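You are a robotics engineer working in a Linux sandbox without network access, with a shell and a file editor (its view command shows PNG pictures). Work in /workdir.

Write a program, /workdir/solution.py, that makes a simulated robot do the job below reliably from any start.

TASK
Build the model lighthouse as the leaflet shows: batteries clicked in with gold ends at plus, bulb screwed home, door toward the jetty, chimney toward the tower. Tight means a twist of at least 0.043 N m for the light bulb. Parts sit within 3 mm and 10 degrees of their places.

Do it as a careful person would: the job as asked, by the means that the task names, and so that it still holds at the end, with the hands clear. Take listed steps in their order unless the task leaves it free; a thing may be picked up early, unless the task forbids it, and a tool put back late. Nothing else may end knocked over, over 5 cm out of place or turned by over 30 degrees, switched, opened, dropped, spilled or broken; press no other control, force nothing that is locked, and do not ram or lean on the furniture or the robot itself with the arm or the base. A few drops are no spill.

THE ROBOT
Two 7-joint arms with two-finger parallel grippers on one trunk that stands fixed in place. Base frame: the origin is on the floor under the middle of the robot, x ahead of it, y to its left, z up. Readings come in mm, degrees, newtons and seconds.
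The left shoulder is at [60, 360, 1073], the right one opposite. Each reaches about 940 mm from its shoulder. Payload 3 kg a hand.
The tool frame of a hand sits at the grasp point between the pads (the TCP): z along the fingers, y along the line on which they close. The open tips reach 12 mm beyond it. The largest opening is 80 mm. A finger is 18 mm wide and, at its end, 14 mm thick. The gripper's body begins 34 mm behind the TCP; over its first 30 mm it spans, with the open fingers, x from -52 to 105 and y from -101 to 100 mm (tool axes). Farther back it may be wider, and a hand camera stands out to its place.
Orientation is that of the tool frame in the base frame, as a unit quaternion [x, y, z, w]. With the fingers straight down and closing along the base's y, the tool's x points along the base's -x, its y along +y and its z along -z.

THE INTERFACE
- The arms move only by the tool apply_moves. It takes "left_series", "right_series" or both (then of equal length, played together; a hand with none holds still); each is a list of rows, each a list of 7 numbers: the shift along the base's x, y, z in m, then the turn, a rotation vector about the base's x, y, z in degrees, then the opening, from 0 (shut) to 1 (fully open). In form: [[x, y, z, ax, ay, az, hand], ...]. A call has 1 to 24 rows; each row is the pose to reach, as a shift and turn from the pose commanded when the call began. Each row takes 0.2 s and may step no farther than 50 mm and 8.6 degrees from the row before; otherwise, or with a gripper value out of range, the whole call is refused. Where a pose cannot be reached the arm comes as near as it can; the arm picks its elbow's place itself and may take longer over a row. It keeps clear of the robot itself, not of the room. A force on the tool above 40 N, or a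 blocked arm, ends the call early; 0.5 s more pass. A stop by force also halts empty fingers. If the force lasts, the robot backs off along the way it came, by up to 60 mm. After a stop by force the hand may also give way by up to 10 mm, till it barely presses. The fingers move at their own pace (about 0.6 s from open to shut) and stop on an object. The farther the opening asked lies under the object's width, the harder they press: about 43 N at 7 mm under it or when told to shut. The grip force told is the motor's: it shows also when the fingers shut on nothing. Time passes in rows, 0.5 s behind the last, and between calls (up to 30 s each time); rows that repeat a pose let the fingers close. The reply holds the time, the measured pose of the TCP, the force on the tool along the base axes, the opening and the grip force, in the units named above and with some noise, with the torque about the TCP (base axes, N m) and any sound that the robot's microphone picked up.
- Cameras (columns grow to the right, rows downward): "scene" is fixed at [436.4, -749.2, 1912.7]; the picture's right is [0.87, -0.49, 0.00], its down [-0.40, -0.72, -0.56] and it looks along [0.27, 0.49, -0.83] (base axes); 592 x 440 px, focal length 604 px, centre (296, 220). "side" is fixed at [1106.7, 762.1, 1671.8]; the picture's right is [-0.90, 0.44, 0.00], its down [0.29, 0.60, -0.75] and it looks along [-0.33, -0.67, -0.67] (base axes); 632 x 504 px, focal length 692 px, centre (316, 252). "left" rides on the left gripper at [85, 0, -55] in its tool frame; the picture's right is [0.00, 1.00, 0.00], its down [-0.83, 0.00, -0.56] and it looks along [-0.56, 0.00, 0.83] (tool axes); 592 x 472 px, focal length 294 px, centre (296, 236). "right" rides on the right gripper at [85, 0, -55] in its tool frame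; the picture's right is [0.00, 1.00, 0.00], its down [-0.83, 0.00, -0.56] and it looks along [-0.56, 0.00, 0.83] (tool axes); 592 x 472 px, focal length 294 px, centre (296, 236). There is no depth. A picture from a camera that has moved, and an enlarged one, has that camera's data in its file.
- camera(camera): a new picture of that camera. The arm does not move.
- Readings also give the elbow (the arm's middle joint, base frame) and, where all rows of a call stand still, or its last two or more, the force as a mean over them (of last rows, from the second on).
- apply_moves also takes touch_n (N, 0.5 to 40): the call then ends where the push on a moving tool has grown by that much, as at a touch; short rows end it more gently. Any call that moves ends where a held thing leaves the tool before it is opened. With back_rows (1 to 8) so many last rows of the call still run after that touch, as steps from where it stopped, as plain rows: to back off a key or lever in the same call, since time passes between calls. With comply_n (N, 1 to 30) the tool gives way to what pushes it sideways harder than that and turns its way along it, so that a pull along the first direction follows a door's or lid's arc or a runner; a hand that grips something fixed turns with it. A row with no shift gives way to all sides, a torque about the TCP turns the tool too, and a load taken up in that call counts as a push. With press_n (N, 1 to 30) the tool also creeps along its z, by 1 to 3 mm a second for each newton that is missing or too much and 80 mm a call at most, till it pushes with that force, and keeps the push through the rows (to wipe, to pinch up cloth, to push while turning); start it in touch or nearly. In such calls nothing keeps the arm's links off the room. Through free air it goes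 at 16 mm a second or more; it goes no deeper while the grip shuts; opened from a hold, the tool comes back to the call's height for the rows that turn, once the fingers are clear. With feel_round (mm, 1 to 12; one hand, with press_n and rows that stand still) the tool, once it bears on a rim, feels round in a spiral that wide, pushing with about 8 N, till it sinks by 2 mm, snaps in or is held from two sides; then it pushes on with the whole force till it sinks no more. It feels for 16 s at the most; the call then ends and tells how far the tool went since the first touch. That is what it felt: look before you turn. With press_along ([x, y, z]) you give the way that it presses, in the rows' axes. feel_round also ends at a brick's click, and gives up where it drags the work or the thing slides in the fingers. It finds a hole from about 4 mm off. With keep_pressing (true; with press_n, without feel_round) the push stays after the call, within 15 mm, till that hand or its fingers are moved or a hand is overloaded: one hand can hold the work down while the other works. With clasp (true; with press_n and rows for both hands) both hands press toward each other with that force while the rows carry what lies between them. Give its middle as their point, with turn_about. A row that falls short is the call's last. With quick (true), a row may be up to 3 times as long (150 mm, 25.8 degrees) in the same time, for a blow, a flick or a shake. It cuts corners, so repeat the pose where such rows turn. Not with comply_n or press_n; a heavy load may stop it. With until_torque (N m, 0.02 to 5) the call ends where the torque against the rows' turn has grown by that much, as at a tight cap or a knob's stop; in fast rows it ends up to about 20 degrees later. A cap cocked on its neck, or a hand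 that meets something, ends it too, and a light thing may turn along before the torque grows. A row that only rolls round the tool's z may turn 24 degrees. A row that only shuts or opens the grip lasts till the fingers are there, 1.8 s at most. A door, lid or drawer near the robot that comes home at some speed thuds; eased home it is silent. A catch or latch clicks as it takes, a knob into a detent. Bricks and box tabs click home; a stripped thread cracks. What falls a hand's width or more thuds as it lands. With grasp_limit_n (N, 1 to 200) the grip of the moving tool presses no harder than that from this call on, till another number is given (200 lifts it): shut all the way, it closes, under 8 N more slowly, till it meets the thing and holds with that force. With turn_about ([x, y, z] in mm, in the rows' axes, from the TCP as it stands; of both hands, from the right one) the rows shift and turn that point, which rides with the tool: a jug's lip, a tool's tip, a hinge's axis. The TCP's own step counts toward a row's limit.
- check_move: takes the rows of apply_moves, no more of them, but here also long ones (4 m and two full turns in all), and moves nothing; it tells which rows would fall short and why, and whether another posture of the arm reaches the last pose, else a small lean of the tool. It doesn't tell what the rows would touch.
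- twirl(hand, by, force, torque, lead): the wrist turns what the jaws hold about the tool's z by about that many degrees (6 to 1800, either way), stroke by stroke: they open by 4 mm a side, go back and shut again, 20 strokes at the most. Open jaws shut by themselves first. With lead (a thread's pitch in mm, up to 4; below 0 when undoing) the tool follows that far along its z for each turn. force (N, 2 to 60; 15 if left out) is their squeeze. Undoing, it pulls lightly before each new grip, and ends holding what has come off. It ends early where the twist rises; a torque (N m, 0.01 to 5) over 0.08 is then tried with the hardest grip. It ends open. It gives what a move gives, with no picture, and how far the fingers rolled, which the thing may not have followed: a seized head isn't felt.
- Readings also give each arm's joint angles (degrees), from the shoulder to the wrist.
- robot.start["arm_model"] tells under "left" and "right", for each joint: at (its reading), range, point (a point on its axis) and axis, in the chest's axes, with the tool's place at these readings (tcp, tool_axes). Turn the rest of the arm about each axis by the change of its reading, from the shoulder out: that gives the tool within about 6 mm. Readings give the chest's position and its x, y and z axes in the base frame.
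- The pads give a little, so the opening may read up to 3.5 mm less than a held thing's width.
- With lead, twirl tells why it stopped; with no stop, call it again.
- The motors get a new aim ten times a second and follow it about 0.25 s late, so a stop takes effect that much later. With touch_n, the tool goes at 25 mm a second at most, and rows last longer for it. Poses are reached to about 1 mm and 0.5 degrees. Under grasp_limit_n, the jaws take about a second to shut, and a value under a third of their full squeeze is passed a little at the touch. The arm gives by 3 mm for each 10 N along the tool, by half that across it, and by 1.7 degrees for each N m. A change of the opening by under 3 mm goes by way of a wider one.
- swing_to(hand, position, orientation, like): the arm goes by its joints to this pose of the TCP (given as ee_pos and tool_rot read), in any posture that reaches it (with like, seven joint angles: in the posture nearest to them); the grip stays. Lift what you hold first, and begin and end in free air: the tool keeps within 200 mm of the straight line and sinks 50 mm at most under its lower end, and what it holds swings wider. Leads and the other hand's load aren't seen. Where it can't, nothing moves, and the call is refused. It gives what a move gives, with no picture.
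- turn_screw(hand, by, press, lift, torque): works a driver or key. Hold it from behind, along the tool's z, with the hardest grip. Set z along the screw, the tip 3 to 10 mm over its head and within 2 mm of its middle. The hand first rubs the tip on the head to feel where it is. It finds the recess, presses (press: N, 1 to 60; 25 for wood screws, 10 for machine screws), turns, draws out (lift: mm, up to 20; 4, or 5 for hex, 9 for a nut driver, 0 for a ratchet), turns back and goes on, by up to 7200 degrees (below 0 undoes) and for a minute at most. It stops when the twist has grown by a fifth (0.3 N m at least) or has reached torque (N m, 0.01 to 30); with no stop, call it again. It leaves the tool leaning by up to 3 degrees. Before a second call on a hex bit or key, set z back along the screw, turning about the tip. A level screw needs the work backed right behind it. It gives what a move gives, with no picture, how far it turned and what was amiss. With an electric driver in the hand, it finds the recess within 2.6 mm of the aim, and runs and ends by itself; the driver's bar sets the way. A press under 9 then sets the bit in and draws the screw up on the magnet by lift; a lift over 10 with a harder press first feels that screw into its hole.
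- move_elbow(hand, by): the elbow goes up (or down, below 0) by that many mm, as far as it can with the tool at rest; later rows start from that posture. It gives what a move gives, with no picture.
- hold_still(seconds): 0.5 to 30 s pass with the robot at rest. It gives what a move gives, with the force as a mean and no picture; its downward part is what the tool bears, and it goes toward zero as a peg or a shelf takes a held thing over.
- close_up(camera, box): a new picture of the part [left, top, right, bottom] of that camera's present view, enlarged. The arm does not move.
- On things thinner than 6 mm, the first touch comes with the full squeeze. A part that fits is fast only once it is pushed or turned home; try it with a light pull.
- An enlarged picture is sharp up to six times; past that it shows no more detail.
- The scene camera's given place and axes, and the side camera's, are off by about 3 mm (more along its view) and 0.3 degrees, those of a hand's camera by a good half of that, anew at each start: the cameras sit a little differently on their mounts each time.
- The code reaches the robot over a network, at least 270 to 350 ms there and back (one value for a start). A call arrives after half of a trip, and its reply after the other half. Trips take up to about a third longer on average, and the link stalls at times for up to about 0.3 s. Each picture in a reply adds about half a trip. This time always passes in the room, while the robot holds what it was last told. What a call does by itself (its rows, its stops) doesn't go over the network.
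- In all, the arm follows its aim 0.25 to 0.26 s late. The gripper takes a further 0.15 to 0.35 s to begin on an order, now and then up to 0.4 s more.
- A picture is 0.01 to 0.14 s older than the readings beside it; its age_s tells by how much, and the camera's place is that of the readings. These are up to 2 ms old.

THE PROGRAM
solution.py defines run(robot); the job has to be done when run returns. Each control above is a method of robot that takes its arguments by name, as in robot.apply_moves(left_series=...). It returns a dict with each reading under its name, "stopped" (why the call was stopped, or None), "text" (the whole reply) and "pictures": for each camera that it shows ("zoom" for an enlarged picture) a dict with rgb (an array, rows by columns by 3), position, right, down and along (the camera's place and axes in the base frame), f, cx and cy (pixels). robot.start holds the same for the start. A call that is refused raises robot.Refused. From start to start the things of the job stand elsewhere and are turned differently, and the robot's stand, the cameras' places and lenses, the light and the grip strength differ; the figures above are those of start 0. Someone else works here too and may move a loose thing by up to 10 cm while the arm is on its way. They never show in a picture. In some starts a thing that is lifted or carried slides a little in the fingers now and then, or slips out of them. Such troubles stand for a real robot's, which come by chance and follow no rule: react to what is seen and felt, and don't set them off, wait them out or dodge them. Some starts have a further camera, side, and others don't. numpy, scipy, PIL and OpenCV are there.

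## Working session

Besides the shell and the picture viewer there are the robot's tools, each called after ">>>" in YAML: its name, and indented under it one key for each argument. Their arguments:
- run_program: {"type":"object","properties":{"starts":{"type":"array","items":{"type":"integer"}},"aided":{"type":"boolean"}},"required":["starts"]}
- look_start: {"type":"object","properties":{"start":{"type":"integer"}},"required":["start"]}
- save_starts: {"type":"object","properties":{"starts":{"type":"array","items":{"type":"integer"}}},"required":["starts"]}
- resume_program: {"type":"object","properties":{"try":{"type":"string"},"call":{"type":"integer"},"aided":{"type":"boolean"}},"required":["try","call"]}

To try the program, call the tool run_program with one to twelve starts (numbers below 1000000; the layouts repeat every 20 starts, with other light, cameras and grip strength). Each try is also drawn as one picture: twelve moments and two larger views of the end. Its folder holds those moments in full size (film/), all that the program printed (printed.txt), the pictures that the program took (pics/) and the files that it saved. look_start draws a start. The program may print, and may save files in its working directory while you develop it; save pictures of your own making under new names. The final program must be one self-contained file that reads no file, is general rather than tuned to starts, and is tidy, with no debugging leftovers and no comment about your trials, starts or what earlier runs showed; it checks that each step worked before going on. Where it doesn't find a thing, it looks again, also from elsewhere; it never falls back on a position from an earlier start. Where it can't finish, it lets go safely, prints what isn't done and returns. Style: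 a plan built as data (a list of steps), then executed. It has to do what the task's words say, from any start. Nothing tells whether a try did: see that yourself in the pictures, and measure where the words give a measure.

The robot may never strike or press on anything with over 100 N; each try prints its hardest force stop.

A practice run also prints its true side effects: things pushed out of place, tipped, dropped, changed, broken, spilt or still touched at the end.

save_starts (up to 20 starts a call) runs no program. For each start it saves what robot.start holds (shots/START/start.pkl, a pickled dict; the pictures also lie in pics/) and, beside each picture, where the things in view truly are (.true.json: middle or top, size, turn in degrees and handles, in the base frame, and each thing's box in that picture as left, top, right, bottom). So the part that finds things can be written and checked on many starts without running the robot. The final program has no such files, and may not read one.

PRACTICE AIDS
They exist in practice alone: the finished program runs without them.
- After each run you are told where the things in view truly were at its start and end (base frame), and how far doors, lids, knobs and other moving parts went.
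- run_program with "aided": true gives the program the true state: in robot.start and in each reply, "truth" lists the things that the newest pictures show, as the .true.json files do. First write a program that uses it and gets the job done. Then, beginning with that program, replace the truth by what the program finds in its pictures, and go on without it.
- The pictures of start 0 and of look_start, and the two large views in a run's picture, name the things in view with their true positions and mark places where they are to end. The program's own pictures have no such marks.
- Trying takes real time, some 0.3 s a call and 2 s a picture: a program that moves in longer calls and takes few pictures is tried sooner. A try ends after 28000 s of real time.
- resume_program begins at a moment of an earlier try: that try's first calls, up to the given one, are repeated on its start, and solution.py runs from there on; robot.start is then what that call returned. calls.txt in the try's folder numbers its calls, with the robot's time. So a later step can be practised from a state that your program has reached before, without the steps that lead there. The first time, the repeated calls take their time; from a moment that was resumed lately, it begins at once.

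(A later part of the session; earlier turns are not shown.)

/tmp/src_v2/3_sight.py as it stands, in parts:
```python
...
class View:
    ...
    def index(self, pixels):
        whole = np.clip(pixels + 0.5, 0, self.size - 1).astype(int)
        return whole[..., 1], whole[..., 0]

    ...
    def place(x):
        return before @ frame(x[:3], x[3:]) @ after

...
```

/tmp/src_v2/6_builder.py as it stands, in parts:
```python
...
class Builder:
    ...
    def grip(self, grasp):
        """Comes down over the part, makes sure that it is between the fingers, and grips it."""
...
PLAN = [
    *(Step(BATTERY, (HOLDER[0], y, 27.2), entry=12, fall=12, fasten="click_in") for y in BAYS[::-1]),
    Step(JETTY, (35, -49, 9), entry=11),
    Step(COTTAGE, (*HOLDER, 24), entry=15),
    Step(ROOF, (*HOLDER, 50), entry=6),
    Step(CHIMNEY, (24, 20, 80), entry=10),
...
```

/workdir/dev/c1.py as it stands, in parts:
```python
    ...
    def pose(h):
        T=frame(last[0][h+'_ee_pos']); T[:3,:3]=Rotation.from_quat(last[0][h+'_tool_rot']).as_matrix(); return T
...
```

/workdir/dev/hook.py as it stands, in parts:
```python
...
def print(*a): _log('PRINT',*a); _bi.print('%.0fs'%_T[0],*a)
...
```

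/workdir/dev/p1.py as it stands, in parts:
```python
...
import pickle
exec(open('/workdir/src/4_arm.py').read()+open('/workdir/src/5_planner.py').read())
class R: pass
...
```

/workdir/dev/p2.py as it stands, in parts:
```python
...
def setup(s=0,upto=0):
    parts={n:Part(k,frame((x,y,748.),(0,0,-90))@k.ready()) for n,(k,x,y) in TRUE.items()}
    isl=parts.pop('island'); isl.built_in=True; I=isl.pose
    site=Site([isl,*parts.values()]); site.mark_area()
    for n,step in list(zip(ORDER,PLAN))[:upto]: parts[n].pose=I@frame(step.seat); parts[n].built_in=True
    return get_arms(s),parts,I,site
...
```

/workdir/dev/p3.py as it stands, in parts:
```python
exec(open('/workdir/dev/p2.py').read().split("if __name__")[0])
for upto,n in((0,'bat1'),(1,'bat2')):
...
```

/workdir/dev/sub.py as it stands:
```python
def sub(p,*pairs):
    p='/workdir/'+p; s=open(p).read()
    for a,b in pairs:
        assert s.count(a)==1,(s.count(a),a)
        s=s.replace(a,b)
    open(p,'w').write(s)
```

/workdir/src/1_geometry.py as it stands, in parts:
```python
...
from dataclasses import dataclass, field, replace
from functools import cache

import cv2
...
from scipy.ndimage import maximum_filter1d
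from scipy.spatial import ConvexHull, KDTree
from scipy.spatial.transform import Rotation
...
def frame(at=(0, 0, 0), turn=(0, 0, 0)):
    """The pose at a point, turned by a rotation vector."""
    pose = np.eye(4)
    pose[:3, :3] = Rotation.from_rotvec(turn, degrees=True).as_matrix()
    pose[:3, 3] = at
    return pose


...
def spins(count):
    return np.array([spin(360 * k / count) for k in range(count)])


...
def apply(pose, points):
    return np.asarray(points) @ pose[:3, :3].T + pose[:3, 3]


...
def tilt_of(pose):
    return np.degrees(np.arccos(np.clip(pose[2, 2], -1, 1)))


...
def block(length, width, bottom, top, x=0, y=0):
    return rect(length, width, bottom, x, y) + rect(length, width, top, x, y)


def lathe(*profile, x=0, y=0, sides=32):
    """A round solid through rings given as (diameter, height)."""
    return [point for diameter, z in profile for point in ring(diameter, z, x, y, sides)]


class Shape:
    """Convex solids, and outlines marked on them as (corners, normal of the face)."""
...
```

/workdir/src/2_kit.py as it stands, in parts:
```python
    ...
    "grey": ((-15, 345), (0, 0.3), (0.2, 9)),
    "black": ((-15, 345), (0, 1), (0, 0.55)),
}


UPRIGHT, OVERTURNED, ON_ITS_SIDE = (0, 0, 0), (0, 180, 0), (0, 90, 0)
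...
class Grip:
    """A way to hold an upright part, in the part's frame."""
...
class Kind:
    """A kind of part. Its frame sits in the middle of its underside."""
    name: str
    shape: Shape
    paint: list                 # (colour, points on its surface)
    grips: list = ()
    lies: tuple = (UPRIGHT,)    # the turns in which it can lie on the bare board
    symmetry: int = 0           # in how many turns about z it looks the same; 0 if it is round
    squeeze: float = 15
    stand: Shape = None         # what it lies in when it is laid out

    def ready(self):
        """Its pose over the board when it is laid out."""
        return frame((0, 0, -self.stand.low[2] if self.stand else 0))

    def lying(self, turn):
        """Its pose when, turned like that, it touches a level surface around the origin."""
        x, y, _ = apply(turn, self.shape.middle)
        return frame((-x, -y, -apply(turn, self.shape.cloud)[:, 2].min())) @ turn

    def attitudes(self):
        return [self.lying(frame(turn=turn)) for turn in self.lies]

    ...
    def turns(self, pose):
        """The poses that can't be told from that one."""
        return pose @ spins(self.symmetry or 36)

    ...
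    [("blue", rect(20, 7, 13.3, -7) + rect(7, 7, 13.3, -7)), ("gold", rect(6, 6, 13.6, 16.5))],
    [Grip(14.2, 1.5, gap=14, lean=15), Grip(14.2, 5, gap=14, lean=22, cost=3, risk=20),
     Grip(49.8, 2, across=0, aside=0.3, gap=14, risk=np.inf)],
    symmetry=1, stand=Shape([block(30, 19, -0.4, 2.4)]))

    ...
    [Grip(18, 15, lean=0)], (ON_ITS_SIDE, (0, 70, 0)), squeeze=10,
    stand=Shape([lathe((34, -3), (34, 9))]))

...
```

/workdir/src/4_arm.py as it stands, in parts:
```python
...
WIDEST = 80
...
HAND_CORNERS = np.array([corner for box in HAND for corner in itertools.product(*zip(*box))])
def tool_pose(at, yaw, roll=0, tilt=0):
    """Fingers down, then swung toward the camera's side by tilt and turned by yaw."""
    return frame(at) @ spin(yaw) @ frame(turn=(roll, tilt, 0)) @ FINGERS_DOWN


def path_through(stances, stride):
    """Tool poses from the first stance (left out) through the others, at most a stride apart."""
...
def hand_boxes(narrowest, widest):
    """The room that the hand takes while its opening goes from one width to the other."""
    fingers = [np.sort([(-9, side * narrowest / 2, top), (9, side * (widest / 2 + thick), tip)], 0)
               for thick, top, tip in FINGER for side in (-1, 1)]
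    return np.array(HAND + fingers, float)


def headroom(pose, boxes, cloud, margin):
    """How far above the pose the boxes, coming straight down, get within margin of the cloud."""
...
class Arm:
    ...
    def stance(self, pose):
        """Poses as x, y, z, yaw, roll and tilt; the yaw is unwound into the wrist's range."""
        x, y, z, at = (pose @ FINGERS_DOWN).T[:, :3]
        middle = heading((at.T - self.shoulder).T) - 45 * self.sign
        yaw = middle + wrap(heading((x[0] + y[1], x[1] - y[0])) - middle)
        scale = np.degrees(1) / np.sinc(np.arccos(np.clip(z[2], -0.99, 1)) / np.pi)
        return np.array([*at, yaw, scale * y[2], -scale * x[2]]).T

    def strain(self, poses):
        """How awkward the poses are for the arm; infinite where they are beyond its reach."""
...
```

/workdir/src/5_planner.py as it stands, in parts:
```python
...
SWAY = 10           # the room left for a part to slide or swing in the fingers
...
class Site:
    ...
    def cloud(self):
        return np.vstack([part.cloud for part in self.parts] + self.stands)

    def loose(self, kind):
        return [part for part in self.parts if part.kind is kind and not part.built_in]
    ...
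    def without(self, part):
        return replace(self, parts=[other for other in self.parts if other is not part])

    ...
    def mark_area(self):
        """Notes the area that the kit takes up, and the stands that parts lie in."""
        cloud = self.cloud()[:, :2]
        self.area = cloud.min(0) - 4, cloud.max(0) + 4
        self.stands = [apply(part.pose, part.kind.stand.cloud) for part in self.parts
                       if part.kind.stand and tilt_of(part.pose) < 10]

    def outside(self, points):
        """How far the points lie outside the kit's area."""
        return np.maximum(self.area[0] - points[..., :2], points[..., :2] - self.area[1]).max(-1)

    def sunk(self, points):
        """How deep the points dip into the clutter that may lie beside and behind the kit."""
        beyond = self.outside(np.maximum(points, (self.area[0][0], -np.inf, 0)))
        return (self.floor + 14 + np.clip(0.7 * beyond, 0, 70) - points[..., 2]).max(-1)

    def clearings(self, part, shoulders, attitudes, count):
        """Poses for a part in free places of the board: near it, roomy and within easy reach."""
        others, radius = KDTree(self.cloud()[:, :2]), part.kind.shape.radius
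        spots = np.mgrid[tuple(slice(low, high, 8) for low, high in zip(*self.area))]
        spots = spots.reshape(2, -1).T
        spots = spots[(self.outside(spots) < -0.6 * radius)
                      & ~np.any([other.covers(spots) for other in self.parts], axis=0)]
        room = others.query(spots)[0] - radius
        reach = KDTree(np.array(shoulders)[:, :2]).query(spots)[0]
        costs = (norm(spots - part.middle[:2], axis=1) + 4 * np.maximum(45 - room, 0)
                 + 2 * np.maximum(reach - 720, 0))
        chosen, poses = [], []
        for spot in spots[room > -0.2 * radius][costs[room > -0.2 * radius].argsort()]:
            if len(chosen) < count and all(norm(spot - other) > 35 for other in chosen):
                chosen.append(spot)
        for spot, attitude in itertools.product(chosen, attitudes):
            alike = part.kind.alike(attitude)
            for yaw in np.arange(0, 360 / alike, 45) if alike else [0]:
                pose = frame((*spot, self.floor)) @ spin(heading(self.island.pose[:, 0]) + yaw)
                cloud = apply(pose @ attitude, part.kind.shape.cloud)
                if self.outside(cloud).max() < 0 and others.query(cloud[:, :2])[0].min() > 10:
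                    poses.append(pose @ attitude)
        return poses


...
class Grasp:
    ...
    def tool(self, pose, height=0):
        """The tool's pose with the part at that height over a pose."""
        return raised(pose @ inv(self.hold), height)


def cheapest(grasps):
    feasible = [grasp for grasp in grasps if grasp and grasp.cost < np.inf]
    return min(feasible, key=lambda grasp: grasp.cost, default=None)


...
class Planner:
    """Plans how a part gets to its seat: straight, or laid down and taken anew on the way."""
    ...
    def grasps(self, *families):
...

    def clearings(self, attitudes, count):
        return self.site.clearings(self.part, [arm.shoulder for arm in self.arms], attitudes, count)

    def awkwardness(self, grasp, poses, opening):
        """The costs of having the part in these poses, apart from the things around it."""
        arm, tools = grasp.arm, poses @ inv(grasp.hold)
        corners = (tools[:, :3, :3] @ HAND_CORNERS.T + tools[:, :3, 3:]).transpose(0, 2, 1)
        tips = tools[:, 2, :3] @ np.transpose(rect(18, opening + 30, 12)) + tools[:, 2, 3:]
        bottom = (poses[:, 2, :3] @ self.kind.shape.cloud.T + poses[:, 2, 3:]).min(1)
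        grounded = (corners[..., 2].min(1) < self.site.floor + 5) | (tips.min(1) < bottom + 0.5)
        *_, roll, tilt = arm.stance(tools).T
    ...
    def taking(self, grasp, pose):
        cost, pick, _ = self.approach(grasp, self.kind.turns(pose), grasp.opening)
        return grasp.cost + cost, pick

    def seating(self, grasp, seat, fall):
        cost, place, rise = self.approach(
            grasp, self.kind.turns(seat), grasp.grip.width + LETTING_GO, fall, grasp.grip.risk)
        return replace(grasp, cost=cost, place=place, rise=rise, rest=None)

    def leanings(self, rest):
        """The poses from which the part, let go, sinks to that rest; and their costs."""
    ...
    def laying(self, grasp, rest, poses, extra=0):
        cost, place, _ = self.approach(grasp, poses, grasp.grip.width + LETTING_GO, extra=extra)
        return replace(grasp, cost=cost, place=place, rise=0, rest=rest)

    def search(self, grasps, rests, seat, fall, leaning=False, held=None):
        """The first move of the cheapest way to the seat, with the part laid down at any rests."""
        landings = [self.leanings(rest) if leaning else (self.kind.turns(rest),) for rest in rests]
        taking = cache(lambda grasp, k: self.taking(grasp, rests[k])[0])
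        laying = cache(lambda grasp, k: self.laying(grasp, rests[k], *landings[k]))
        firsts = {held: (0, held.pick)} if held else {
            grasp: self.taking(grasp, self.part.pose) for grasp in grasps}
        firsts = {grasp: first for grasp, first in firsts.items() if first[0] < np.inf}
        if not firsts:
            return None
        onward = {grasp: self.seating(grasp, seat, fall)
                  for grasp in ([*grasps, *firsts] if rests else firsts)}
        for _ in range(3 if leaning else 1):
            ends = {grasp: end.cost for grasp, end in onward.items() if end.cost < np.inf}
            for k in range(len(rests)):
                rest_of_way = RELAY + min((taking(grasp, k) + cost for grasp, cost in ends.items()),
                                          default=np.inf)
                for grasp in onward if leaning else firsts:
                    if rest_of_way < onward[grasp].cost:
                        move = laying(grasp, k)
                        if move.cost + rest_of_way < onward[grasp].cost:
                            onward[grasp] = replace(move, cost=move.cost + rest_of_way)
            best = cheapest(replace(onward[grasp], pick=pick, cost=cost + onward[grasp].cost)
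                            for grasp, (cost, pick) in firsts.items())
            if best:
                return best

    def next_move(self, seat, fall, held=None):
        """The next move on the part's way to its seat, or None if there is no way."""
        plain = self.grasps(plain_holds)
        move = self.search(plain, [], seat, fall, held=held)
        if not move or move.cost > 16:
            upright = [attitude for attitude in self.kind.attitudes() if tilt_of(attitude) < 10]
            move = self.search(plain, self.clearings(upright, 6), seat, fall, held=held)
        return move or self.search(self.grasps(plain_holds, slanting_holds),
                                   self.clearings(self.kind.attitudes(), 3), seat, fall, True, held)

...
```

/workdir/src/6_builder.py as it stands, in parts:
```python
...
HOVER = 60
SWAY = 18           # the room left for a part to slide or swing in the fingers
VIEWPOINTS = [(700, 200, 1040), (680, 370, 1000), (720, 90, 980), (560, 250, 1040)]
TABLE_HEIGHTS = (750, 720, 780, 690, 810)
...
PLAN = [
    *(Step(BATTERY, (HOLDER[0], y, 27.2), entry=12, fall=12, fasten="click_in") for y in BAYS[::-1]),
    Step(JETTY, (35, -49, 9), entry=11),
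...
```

```bash
cd /workdir; cp -r src /tmp/src_v3a; cat > /tmp/e.py <<'E'
import sys; sys.path[:0]=['/workdir/dev']
from sub import sub
sub('src/1_geometry.py',
("from functools import cache\n","from functools import cache, partial\n"),
("from scipy.spatial import ConvexHull","from scipy.sparse.csgraph import dijkstra\nfrom scipy.spatial import ConvexHull"))
sub('src/2_kit.py',
("""    stand: Shape = None         # what it lies in when it is laid out
""","""    stand: Shape = None         # what it lies in when it is laid out
    berths: tuple = ()          # where along that stand's x it can be laid down
"""),
("Grip(49.8, 2, across=0,","Grip(49.8, 4.5, across=0,"),
("symmetry=1, stand=Shape([block(30, 19, -0.4, 2.4)]))","symmetry=1, stand=Shape([block(30, 19, -0.4, 2.4)]), berths=(-29, 29))"),
("stand=Shape([lathe((34, -3), (34, 9))]))","stand=Shape([lathe((34, -3), (34, 9))]), berths=(0,))"),
("""    "black": ((-15, 345), (0, 1), (0, 0.55)),
}

""","""    "black": ((-15, 345), (0, 1), (0, 0.55)),
}
"""))
sub('src/5_planner.py',
("""        return np.vstack([part.cloud for part in self.parts] + self.stands)
""","""        return np.vstack([part.cloud for part in self.parts]
                         + [apply(pose, kind.stand.cloud) for kind, pose in self.stands])
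"""),
("""        self.stands = [apply(part.pose, part.kind.stand.cloud) for part in self.parts
""","""        self.stands = [(part.kind, part.pose) for part in self.parts
"""),
("""    def clearings(self, part, shoulders, attitudes, count):
""","""    def berths(self, kind):
        \"\"\"The free poses for a part of that kind in the stands.\"\"\"
        others = KDTree(np.vstack([part.cloud[:, :2] for part in self.parts]))
        poses = [pose @ frame((x, 0, 0)) @ turn for owner, pose in self.stands if owner is kind
                 for x in kind.berths for turn in spins(2)]
        return [pose for pose in poses
                if others.query(apply(pose, kind.shape.cloud)[:, :2])[0].min() > 8]

    def clearings(self, part, shoulders, attitudes, count):
"""))
s=open('/workdir/src/5_planner.py').read()
a=s.index("    def next_move(")
s=s[:a]+'''    def next_move(self, seat, fall):
        """The next move on the part's way to its seat, or None if there is no way."""
        plain = self.grasps(plain_holds)
        move = self.search(plain, [], seat, fall)
        if not move or move.cost > 16:
            move = self.search(plain, self.upright_rests(), seat, fall)
        return move or self.search(self.grasps(plain_holds, slanting_holds), self.any_rests(),
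                                   seat, fall, leaning=True)

    def put_down(self, grasp):
        """The best way to get the part out of the hand: where it was taken, or in a free place."""
        for rests in ([grasp.pick], self.upright_rests(), self.any_rests()):
            move = cheapest(self.laying(grasp, rest, *self.leanings(rest)) for rest in rests)
            if move:
                return move
        return replace(grasp, place=grasp.pick, rest=grasp.pick)

    def move_aside(self):
        """The best move that lays the part upright somewhere else, or None."""
        rests = [rest for rest in self.upright_rests()
                 if norm(rest[:2, 3] - self.part.pose[:2, 3]) > 40]
        moves = []
        for grasp in self.grasps(plain_holds):
            cost, pick = self.taking(grasp, self.part.pose)
            if cost < np.inf:
                move = cheapest(self.laying(grasp, rest, self.kind.turns(rest)) for rest in rests)
                moves.append(move and replace(move, pick=pick, cost=cost + move.cost))
        return cheapest(moves)


def route(site, arm, goal, held=None):
    """Poses on the way to a goal, clear of all things. A part is carried as low as may be."""
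    boxes, load = hand_boxes(0, arm.width if held else WIDEST), HAND_CORNERS
    cloud = site.without(held and held.part).cloud()
    start, end = arm.stance(arm.pose), arm.stance(goal)
    if held:
        load = apply(held.hold, held.part.kind.shape.cloud)
        boxes = np.r_[boxes, [[load.min(0) - SWAY, load.max(0) + SWAY]]]
        start[2] = end[2] = min(start[2], end[2])

    def heights(poses, margin):
        return poses[:, 2, 3] + [
            max(0, headroom(pose, boxes, cloud, margin), site.sunk(apply(pose, HAND_CORNERS)) + 30,
                site.sunk(apply(pose, load)) + 6) for pose in poses]

    def toll(poses):
        return (heights(poses, 20) - site.floor + 5 * np.maximum(site.outside(poses[:, :3, 3]), 0)
                + np.minimum(arm.strain(poses), 1000))

    stances = detour(start, end, toll) if held and norm((end - start)[:2]) > 60 else [start, end]
    path = np.array([arm.pose, *path_through(stances, 18 if held else 24)])
    needs = maximum_filter1d(heights(path, 12), 3)
    path[:, 2, 3] = np.minimum(np.maximum.accumulate(needs), np.maximum.accumulate(needs[::-1])[::-1])
    return [*path, goal]


def detour(start, end, toll):
    """The stances, beside the straight line and turned from it, that cost the least toll."""
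    count = int(norm((end - start)[:2]) / 25) + 1
    ahead = (end - start) / count
    cells = np.mgrid[-2:count + 3, -4:5, -4:5].reshape(3, -1).T
    stances = start + cells @ [ahead, (-ahead[1], ahead[0], 0, 0, 0, 0), (0, 0, 0, 22.5, 0, 0)]
    tolls = toll(np.array([tool_pose(s[:3], *s[3:]) for s in stances]))
    lattice = KDTree(cells)
    first, last = lattice.query([(0, 0, 0), (count, 0, 0)])[1]
    links = lattice.sparse_distance_matrix(lattice, 1.8).tocsr().multiply(tolls)
    onward, way = dijkstra(links, indices=last, return_predecessors=True)[1], [first]
    while way[-1] != last:
        way.append(onward[way[-1]])
    return stances[way]
'''
open('/workdir/src/5_planner.py','w').write(s)
sub('src/5_planner.py',
("""    def clearings(self, attitudes, count):
        return self.site.clearings(self.part, [arm.shoulder for arm in self.arms], attitudes, count)
""","""    def clearings(self, attitudes, count):
        return self.site.clearings(self.part, [arm.shoulder for arm in self.arms], attitudes, count)

    def upright_rests(self):
        upright = [attitude for attitude in self.kind.attitudes() if tilt_of(attitude) < 10]
        return self.site.berths(self.kind) or self.clearings(upright, 6)

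    def any_rests(self):
        return self.site.berths(self.kind) + self.clearings(self.kind.attitudes(), 3)
"""),
("def search(self, grasps, rests, seat, fall, leaning=False, held=None):","def search(self, grasps, rests, seat, fall, leaning=False):"),
("""        firsts = {held: (0, held.pick)} if held else {
            grasp: self.taking(grasp, self.part.pose) for grasp in grasps}
""","""        firsts = {grasp: self.taking(grasp, self.part.pose) for grasp in grasps}
"""),
("""        onward = {grasp: self.seating(grasp, seat, fall)
                  for grasp in ([*grasps, *firsts] if rests else firsts)}
""","""        onward = {grasp: self.seating(grasp, seat, fall) for grasp in (grasps if rests else firsts)}
"""))
sub('src/6_builder.py',("entry=12, fall=12,","entry=12, fall=17,"),("SWAY = 18           # the room left for a part to slide or swing in the fingers\n",""))
E
python3 /tmp/e.py; python3 dev/p2.py
```

```text
bat1     0.6s r w14/5 c16.0 y90>90 t-0>-0 ro0>0 r0 to [690.  11.] tilt 0>0 | route 0.0s n4 z mean 28 max 31
bat1     0.2s r w14/2 c4.0 y90>90 t-0>-0 ro0>0 r14 seat | route 1.8s n22 z mean 88 max 118
bat2     0.6s l w50/4 c16.6 y-180>-180 t15>15 ro-0>-0 r0 to [690.  69.] tilt 0>0 | route 1.0s n8 z mean 28 max 28
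bat2     0.2s r w14/2 c6.7 y90>90 t-0>-0 ro0>0 r17 seat | route 2.1s n32 z mean 58 max 118
jetty    0.2s r w74/3 c4.0 y0>0 t-0>-0 ro0>0 r0 seat | route 1.3s n14 z mean 42 max 46
cottage  0.2s r w56/14 c4.0 y90>90 t-0>-0 ro0>0 r0 seat | route 1.6s n16 z mean 57 max 63
roof     0.1s r w58/8 c4.0 y90>90 t-0>-0 ro0>0 r0 seat | route 1.6s n14 z mean 63 max 78
chimney  0.0s r w14/9 c1.0 y90>90 t-0>-0 ro0>0 r0 seat | route 1.9s n20 z mean 65 max 112
d1       0.4s l w56/11 c8.3 y-200>-170 t33>33 ro0>0 r74 seat | route 2.6s n18 z mean 144 max 210
d2       1.0s l w51/11 c5.8 y-60>-50 t-22>-22 ro0>0 r54 seat | route 1.7s n10 z mean 168 max 190
d3       0.2s l w46/11 c3.7 y-140>-190 t22>22 ro0>0 r30 seat | route 2.8s n25 z mean 102 max 195
d4       0.2s l w41/11 c2.5 y-110>-190 t22>22 ro0>0 r6 seat | route 2.6s n19 z mean 122 max 191
d5       0.0s l w36/11 c2.2 y-80>-190 t22>22 ro0>0 r0 seat | route 2.8s n22 z mean 99 max 189
gallery  0.5s l w6/8 c18.3 y-210>-110 t33>33 ro0>0 r0 to [771.  132.1] tilt 0>0 | route 1.9s n18 z mean 27 max 72
gallery  0.1s l w54/3 c2.2 y-110>-190 t22>22 ro0>0 r0 seat | route 2.5s n21 z mean 117 max 195
bulb     0.0s r w18/15 c6.4 y-60>70 t-0>-0 ro0>0 r0 seat | route 3.4s n35 z mean 79 max 181
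lantern  0.1s r w38/15 c2.4 y-10>70 t-8>-8 ro0>0 r0 seat | route 3.5s n33 z mean 98 max 201
dome     0.1s r w44/6 c2.8 y40>150 t8>8 ro0>0 r0 seat | route 3.8s n28 z mean 113 max 215
```

```bash
cd /workdir; cat > /tmp/e.py <<'E'
import sys; sys.path[:0]=['/workdir/dev']
from sub import sub
sub('src/2_kit.py',("Grip(14.2, 5, gap=14, lean=22, cost=3, risk=20)","Grip(14.2, 4.5, gap=14, lean=8, cost=7, risk=20)"))
sub('src/5_planner.py',
("""        return (heights(poses, 20) - site.floor + 5 * np.maximum(site.outside(poses[:, :3, 3]), 0)
                + np.minimum(arm.strain(poses), 1000))
""","""        return (((heights(poses, 16) - site.floor) / 40) ** 3 + np.minimum(arm.strain(poses), 1000)
                + np.maximum(site.outside(poses[:, :3, 3]), 0) / 5 + 1)
"""))
E
python3 /tmp/e.py; python3 dev/p2.py
```

```text
bat1     0.4s r w14/4 c22.0 y90>90 t-0>-0 ro0>0 r0 to [690.  11.] tilt 0>0 | route 0.0s n4 z mean 28 max 31
bat1     0.1s r w14/2 c4.0 y90>90 t-0>-0 ro0>0 r14 seat | route 1.5s n27 z mean 67 max 118
bat2     0.4s l w50/4 c16.6 y-180>-180 t15>15 ro-0>-0 r0 to [690.  69.] tilt 0>0 | route 0.9s n8 z mean 28 max 28
bat2     0.1s r w14/2 c6.7 y90>90 t-0>-0 ro0>0 r17 seat | route 2.0s n41 z mean 39 max 63
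jetty    0.2s r w74/3 c4.0 y0>0 t-0>-0 ro0>0 r0 seat | route 1.2s n14 z mean 42 max 46
cottage  0.2s r w56/14 c4.0 y90>90 t-0>-0 ro0>0 r0 seat | route 1.5s n16 z mean 57 max 63
roof     0.1s r w58/8 c4.0 y90>90 t-0>-0 ro0>0 r0 seat | route 1.5s n14 z mean 63 max 78
chimney  0.1s r w14/9 c1.0 y90>90 t-0>-0 ro0>0 r0 seat | route 1.8s n20 z mean 53 max 112
d1       0.4s l w56/11 c8.3 y-200>-170 t33>33 ro0>0 r74 seat | route 2.6s n21 z mean 115 max 202
d2       1.0s l w51/11 c5.8 y-60>-50 t-22>-22 ro0>0 r54 seat | route 1.6s n10 z mean 157 max 190
d3       0.2s l w46/11 c3.7 y-140>-190 t22>22 ro0>0 r30 seat | route 2.7s n25 z mean 94 max 190
d4       0.2s l w41/11 c2.5 y-110>-190 t22>22 ro0>0 r6 seat | route 2.6s n19 z mean 100 max 189
d5       0.0s l w36/11 c2.2 y-80>-190 t22>22 ro0>0 r0 seat | route 2.9s n31 z mean 68 max 188
gallery  0.6s l w6/8 c18.3 y-210>-110 t33>33 ro0>0 r0 to [771.  132.1] tilt 0>0 | route 1.9s n18 z mean 27 max 72
gallery  0.1s l w54/3 c2.2 y-110>-190 t22>22 ro0>0 r0 seat | route 2.9s n26 z mean 77 max 191
bulb     0.0s r w18/15 c6.4 y-60>70 t-0>-0 ro0>0 r0 seat | route 3.8s n35 z mean 71 max 181
lantern  0.2s r w38/15 c2.4 y-10>70 t-8>-8 ro0>0 r0 seat | route 3.4s n38 z mean 81 max 201
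dome     0.1s r w44/6 c2.8 y40>150 t8>8 ro0>0 r0 seat | route 3.6s n37 z mean 72 max 215
```

```bash
cd /workdir; sed -i 's/Grip(14.2, 4.5, gap=14, lean=8/Grip(14.2, 3.8, gap=14, lean=8/' src/2_kit.py; cat > dev/p3.py <<'E'
exec(open('/workdir/dev/p2.py').read().split("if __name__")[0])
arms,parts,I,site=setup(0,0); step=PLAN[0]; seat=I@frame(step.seat); n='bat1'
parts[n].pose=frame((690,11,748.4),(0,0,-90))
g=Planner(site,arms,parts[n]).next_move(seat,step.fall)
g.arm.pose=g.tool(g.pick,20); g.arm.width=g.grip.width
R=np.array(route(site,g.arm,g.tool(g.place,step.entry+22),g))
print(g.arm.stance(R)[:,:4])
E
python3 dev/p3.py
```

```text
[[ 690.    11.   792.7   90. ]
 [ 684.6    8.4  792.7   95.6]
 [ 679.2    5.9  792.7  101.3]
 [ 673.8    3.3  792.7  106.9]
 [ 668.4    0.8  792.7  112.5]
 [ 665.5   -7.2  792.7  118.1]
 [ 662.7  -15.2  792.7  123.8]
 [ 659.8  -23.2  792.7  129.4]
 [ 657.   -31.1  792.7  135. ]
 [ 662.1  -41.9  814.   135. ]
 [ 667.2  -52.8  814.   135. ]
 [ 661.6  -68.7  814.   135. ]
 [ 655.9  -84.6  880.   135. ]
 [ 652.1  -95.2  880.   127.5]
 [ 648.3 -105.9  880.   120. ]
 [ 644.5 -116.5  880.   112.5]
 [ 652.5 -119.3  880.   106.9]
 [ 660.4 -122.2  880.   101.2]
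 [ 668.4 -125.   880.    95.6]
 [ 676.4 -127.9  880.    90. ]
 [ 692.3 -133.6  822.4   90. ]
 [ 708.2 -139.2  822.4   90. ]
 [ 724.2 -144.9  822.4   90. ]
 [ 740.1 -150.6  822.4   90. ]
 [ 756.1 -156.3  822.4   90. ]
 [ 772.  -162.   822.4   90. ]
 [ 772.  -162.   822.7   90. ]]
```

```bash
cd /workdir; cat > /tmp/e.py <<'E'
import sys; sys.path[:0]=['/workdir/dev']
from sub import sub
sub('src/5_planner.py',
("""        return (((heights(poses, 16) - site.floor) / 40) ** 3 + np.minimum(arm.strain(poses), 1000)
                + np.maximum(site.outside(poses[:, :3, 3]), 0) / 5 + 1)
""","""        return (((heights(poses, 18) - site.floor) / 40) ** 3 + np.minimum(arm.strain(poses), 1000)
                + np.maximum(site.outside(poses[:, :3, 3]), 0) + 1)
"""),
("needs = maximum_filter1d(heights(path, 12), 3)","needs = maximum_filter1d(heights(path, 10), 3)"))
E
python3 /tmp/e.py; python3 dev/p3.py | awk 'NR%3==1';python3 dev/p2.py | cut -c1-120
```

```text
[[ 690.    11.   790.7   90. ]
 [ 679.8   32.6  790.7   84.4]
 [ 679.8   32.6  790.7   67.5]
 [ 679.8   32.6  790.7   50.6]
 [ 674.1   16.7  878.    33.7]
 [ 673.5  -10.1  820.4   22.5]
 [ 667.2  -52.8  820.4   22.5]
 [ 682.6  -85.2  820.4   22.5]
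 [ 692.9 -106.8  820.4   33.8]
 [ 700.6 -123.   820.4   50.6]
 [ 708.2 -139.2  820.4   67.5]
 [ 748.1 -153.5  820.4   73.1]
 [ 772.  -162.   820.4   90. ]
bat1     0.5s r w14/4 c22.0 y90>90 t-0>-0 ro0>0 r0 to [690.  11.] tilt 0>0 | route 0.0s n4 z mean 27 max 29
bat1     0.1s r w14/2 c4.0 y90>90 t-0>-0 ro0>0 r14 seat | route 1.8s n38 z mean 54 max 116
bat2     0.4s l w50/4 c16.6 y-180>-180 t15>15 ro-0>-0 r0 to [690.  69.] tilt 0>0 | route 0.9s n8 z mean 26 max 26
bat2     0.1s r w14/2 c6.7 y90>90 t-0>-0 ro0>0 r17 seat | route 2.0s n41 z mean 41 max 61
jetty    0.2s r w74/3 c4.0 y0>0 t-0>-0 ro0>0 r0 seat | route 1.4s n14 z mean 39 max 44
cottage  0.3s r w56/14 c4.0 y90>90 t-0>-0 ro0>0 r0 seat | route 1.6s n16 z mean 55 max 61
roof     0.1s r w58/8 c4.0 y90>90 t-0>-0 ro0>0 r0 seat | route 1.6s n14 z mean 61 max 78
chimney  0.1s r w14/9 c1.0 y90>90 t-0>-0 ro0>0 r0 seat | route 2.0s n26 z mean 51 max 112
d1       0.4s l w56/11 c8.3 y-200>-170 t33>33 ro0>0 r74 seat | route 2.9s n21 z mean 109 max 200
d2       1.0s l w51/11 c5.8 y-60>-50 t-22>-22 ro0>0 r54 seat | route 1.9s n13 z mean 141 max 188
d3       0.2s l w46/11 c3.7 y-140>-190 t22>22 ro0>0 r30 seat | route 3.1s n29 z mean 93 max 188
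d4       0.2s l w41/11 c2.5 y-110>-190 t22>22 ro0>0 r6 seat | route 2.7s n19 z mean 97 max 187
d5       0.0s l w36/11 c2.2 y-80>-190 t22>22 ro0>0 r0 seat | route 2.7s n29 z mean 68 max 186
gallery  0.5s l w6/8 c18.3 y-210>-110 t33>33 ro0>0 r0 to [771.  132.1] tilt 0>0 | route 1.9s n18 z mean 25 max 50
gallery  0.1s l w54/3 c2.2 y-110>-190 t22>22 ro0>0 r0 seat | route 3.1s n26 z mean 76 max 189
bulb     0.0s r w18/15 c6.4 y-60>70 t-0>-0 ro0>0 r0 seat | route 4.4s n38 z mean 71 max 179
lantern  0.2s r w38/15 c2.4 y-10>70 t-8>-8 ro0>0 r0 seat | route 4.5s n39 z mean 75 max 199
dome     0.1s r w44/6 c2.8 y40>150 t8>8 ro0>0 r0 seat | route 4.6s n37 z mean 71 max 213
```

```bash
cd /workdir; sed -i 's/heights(poses, 18) - site.floor/heights(poses, 20) - site.floor/; s/-2:count + 3, -4:5, -4:5/-2:count + 3, -4:5, -6:7/; s/(0, 0, 0, 22.5, 0, 0)/(0, 0, 0, 15, 0, 0)/' src/5_planner.py; python3 dev/p3.py | awk 'NR%3==1';python3 dev/p2.py | cut -c1-120
```

```text
[[ 690.    11.   790.7   90. ]
 [ 676.3   39.8  790.7   85. ]
 [ 669.5   54.2  790.7   70. ]
 [ 669.5   54.2  790.7   55. ]
 [ 669.5   54.2  790.7   40. ]
 [ 669.5   54.2  790.7   22.5]
 [ 676.3   39.8  790.7    5. ]
 [ 672.2   11.4  790.7   10. ]
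 [ 678.6  -20.9  812.    15. ]
 [ 667.2  -52.8  812.    30. ]
 [ 677.5  -74.4  812.    45. ]
 [ 687.8  -96.   812.    60. ]
 [ 698.  -117.6  812.    75. ]
 [ 708.2 -139.2  820.4   90. ]
 [ 756.1 -156.3  820.4   90. ]
bat1     0.6s r w14/4 c22.0 y90>90 t-0>-0 ro0>0 r0 to [690.  11.] tilt 0>0 | route 0.0s n4 z mean 27 max 29
bat1     0.1s r w14/2 c4.0 y90>90 t-0>-0 ro0>0 r14 seat | route 2.8s n45 z mean 41 max 61
bat2     0.4s l w50/4 c16.6 y-180>-180 t15>15 ro-0>-0 r0 to [690.  69.] tilt 0>0 | route 1.5s n8 z mean 26 max 26
bat2     0.1s r w14/2 c6.7 y90>90 t-0>-0 ro0>0 r17 seat | route 3.2s n40 z mean 39 max 61
jetty    0.2s r w74/3 c4.0 y0>0 t-0>-0 ro0>0 r0 seat | route 2.0s n14 z mean 39 max 44
cottage  0.2s r w56/14 c4.0 y90>90 t-0>-0 ro0>0 r0 seat | route 2.3s n16 z mean 55 max 61
roof     0.1s r w58/8 c4.0 y90>90 t-0>-0 ro0>0 r0 seat | route 2.5s n14 z mean 61 max 78
chimney  0.1s r w14/9 c1.0 y90>90 t-0>-0 ro0>0 r0 seat | route 3.1s n20 z mean 52 max 112
d1       0.4s l w56/11 c8.3 y-200>-170 t33>33 ro0>0 r74 seat | route 4.5s n21 z mean 112 max 200
d2       1.2s l w51/11 c5.8 y-60>-50 t-22>-22 ro0>0 r54 seat | route 3.0s n14 z mean 117 max 188
d3       0.2s l w46/11 c3.7 y-140>-190 t22>22 ro0>0 r30 seat | route 4.6s n30 z mean 85 max 188
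d4       0.2s l w41/11 c2.5 y-110>-190 t22>22 ro0>0 r6 seat | route 4.4s n20 z mean 88 max 187
d5       0.0s l w36/11 c2.2 y-80>-190 t22>22 ro0>0 r0 seat | route 4.5s n30 z mean 64 max 186
gallery  0.6s l w6/8 c18.3 y-210>-110 t33>33 ro0>0 r0 to [771.  132.1] tilt 0>0 | route 3.2s n18 z mean 25 max 50
gallery  0.1s l w54/3 c2.2 y-110>-190 t22>22 ro0>0 r0 seat | route 4.7s n23 z mean 83 max 189
bulb     0.0s r w18/15 c6.4 y-60>70 t-0>-0 ro0>0 r0 seat | route 6.2s n36 z mean 69 max 179
lantern  0.2s r w38/15 c2.4 y-10>70 t-8>-8 ro0>0 r0 seat | route 6.0s n33 z mean 83 max 199
dome     0.1s r w44/6 c2.8 y40>150 t8>8 ro0>0 r0 seat | route 6.5s n34 z mean 78 max 213
```

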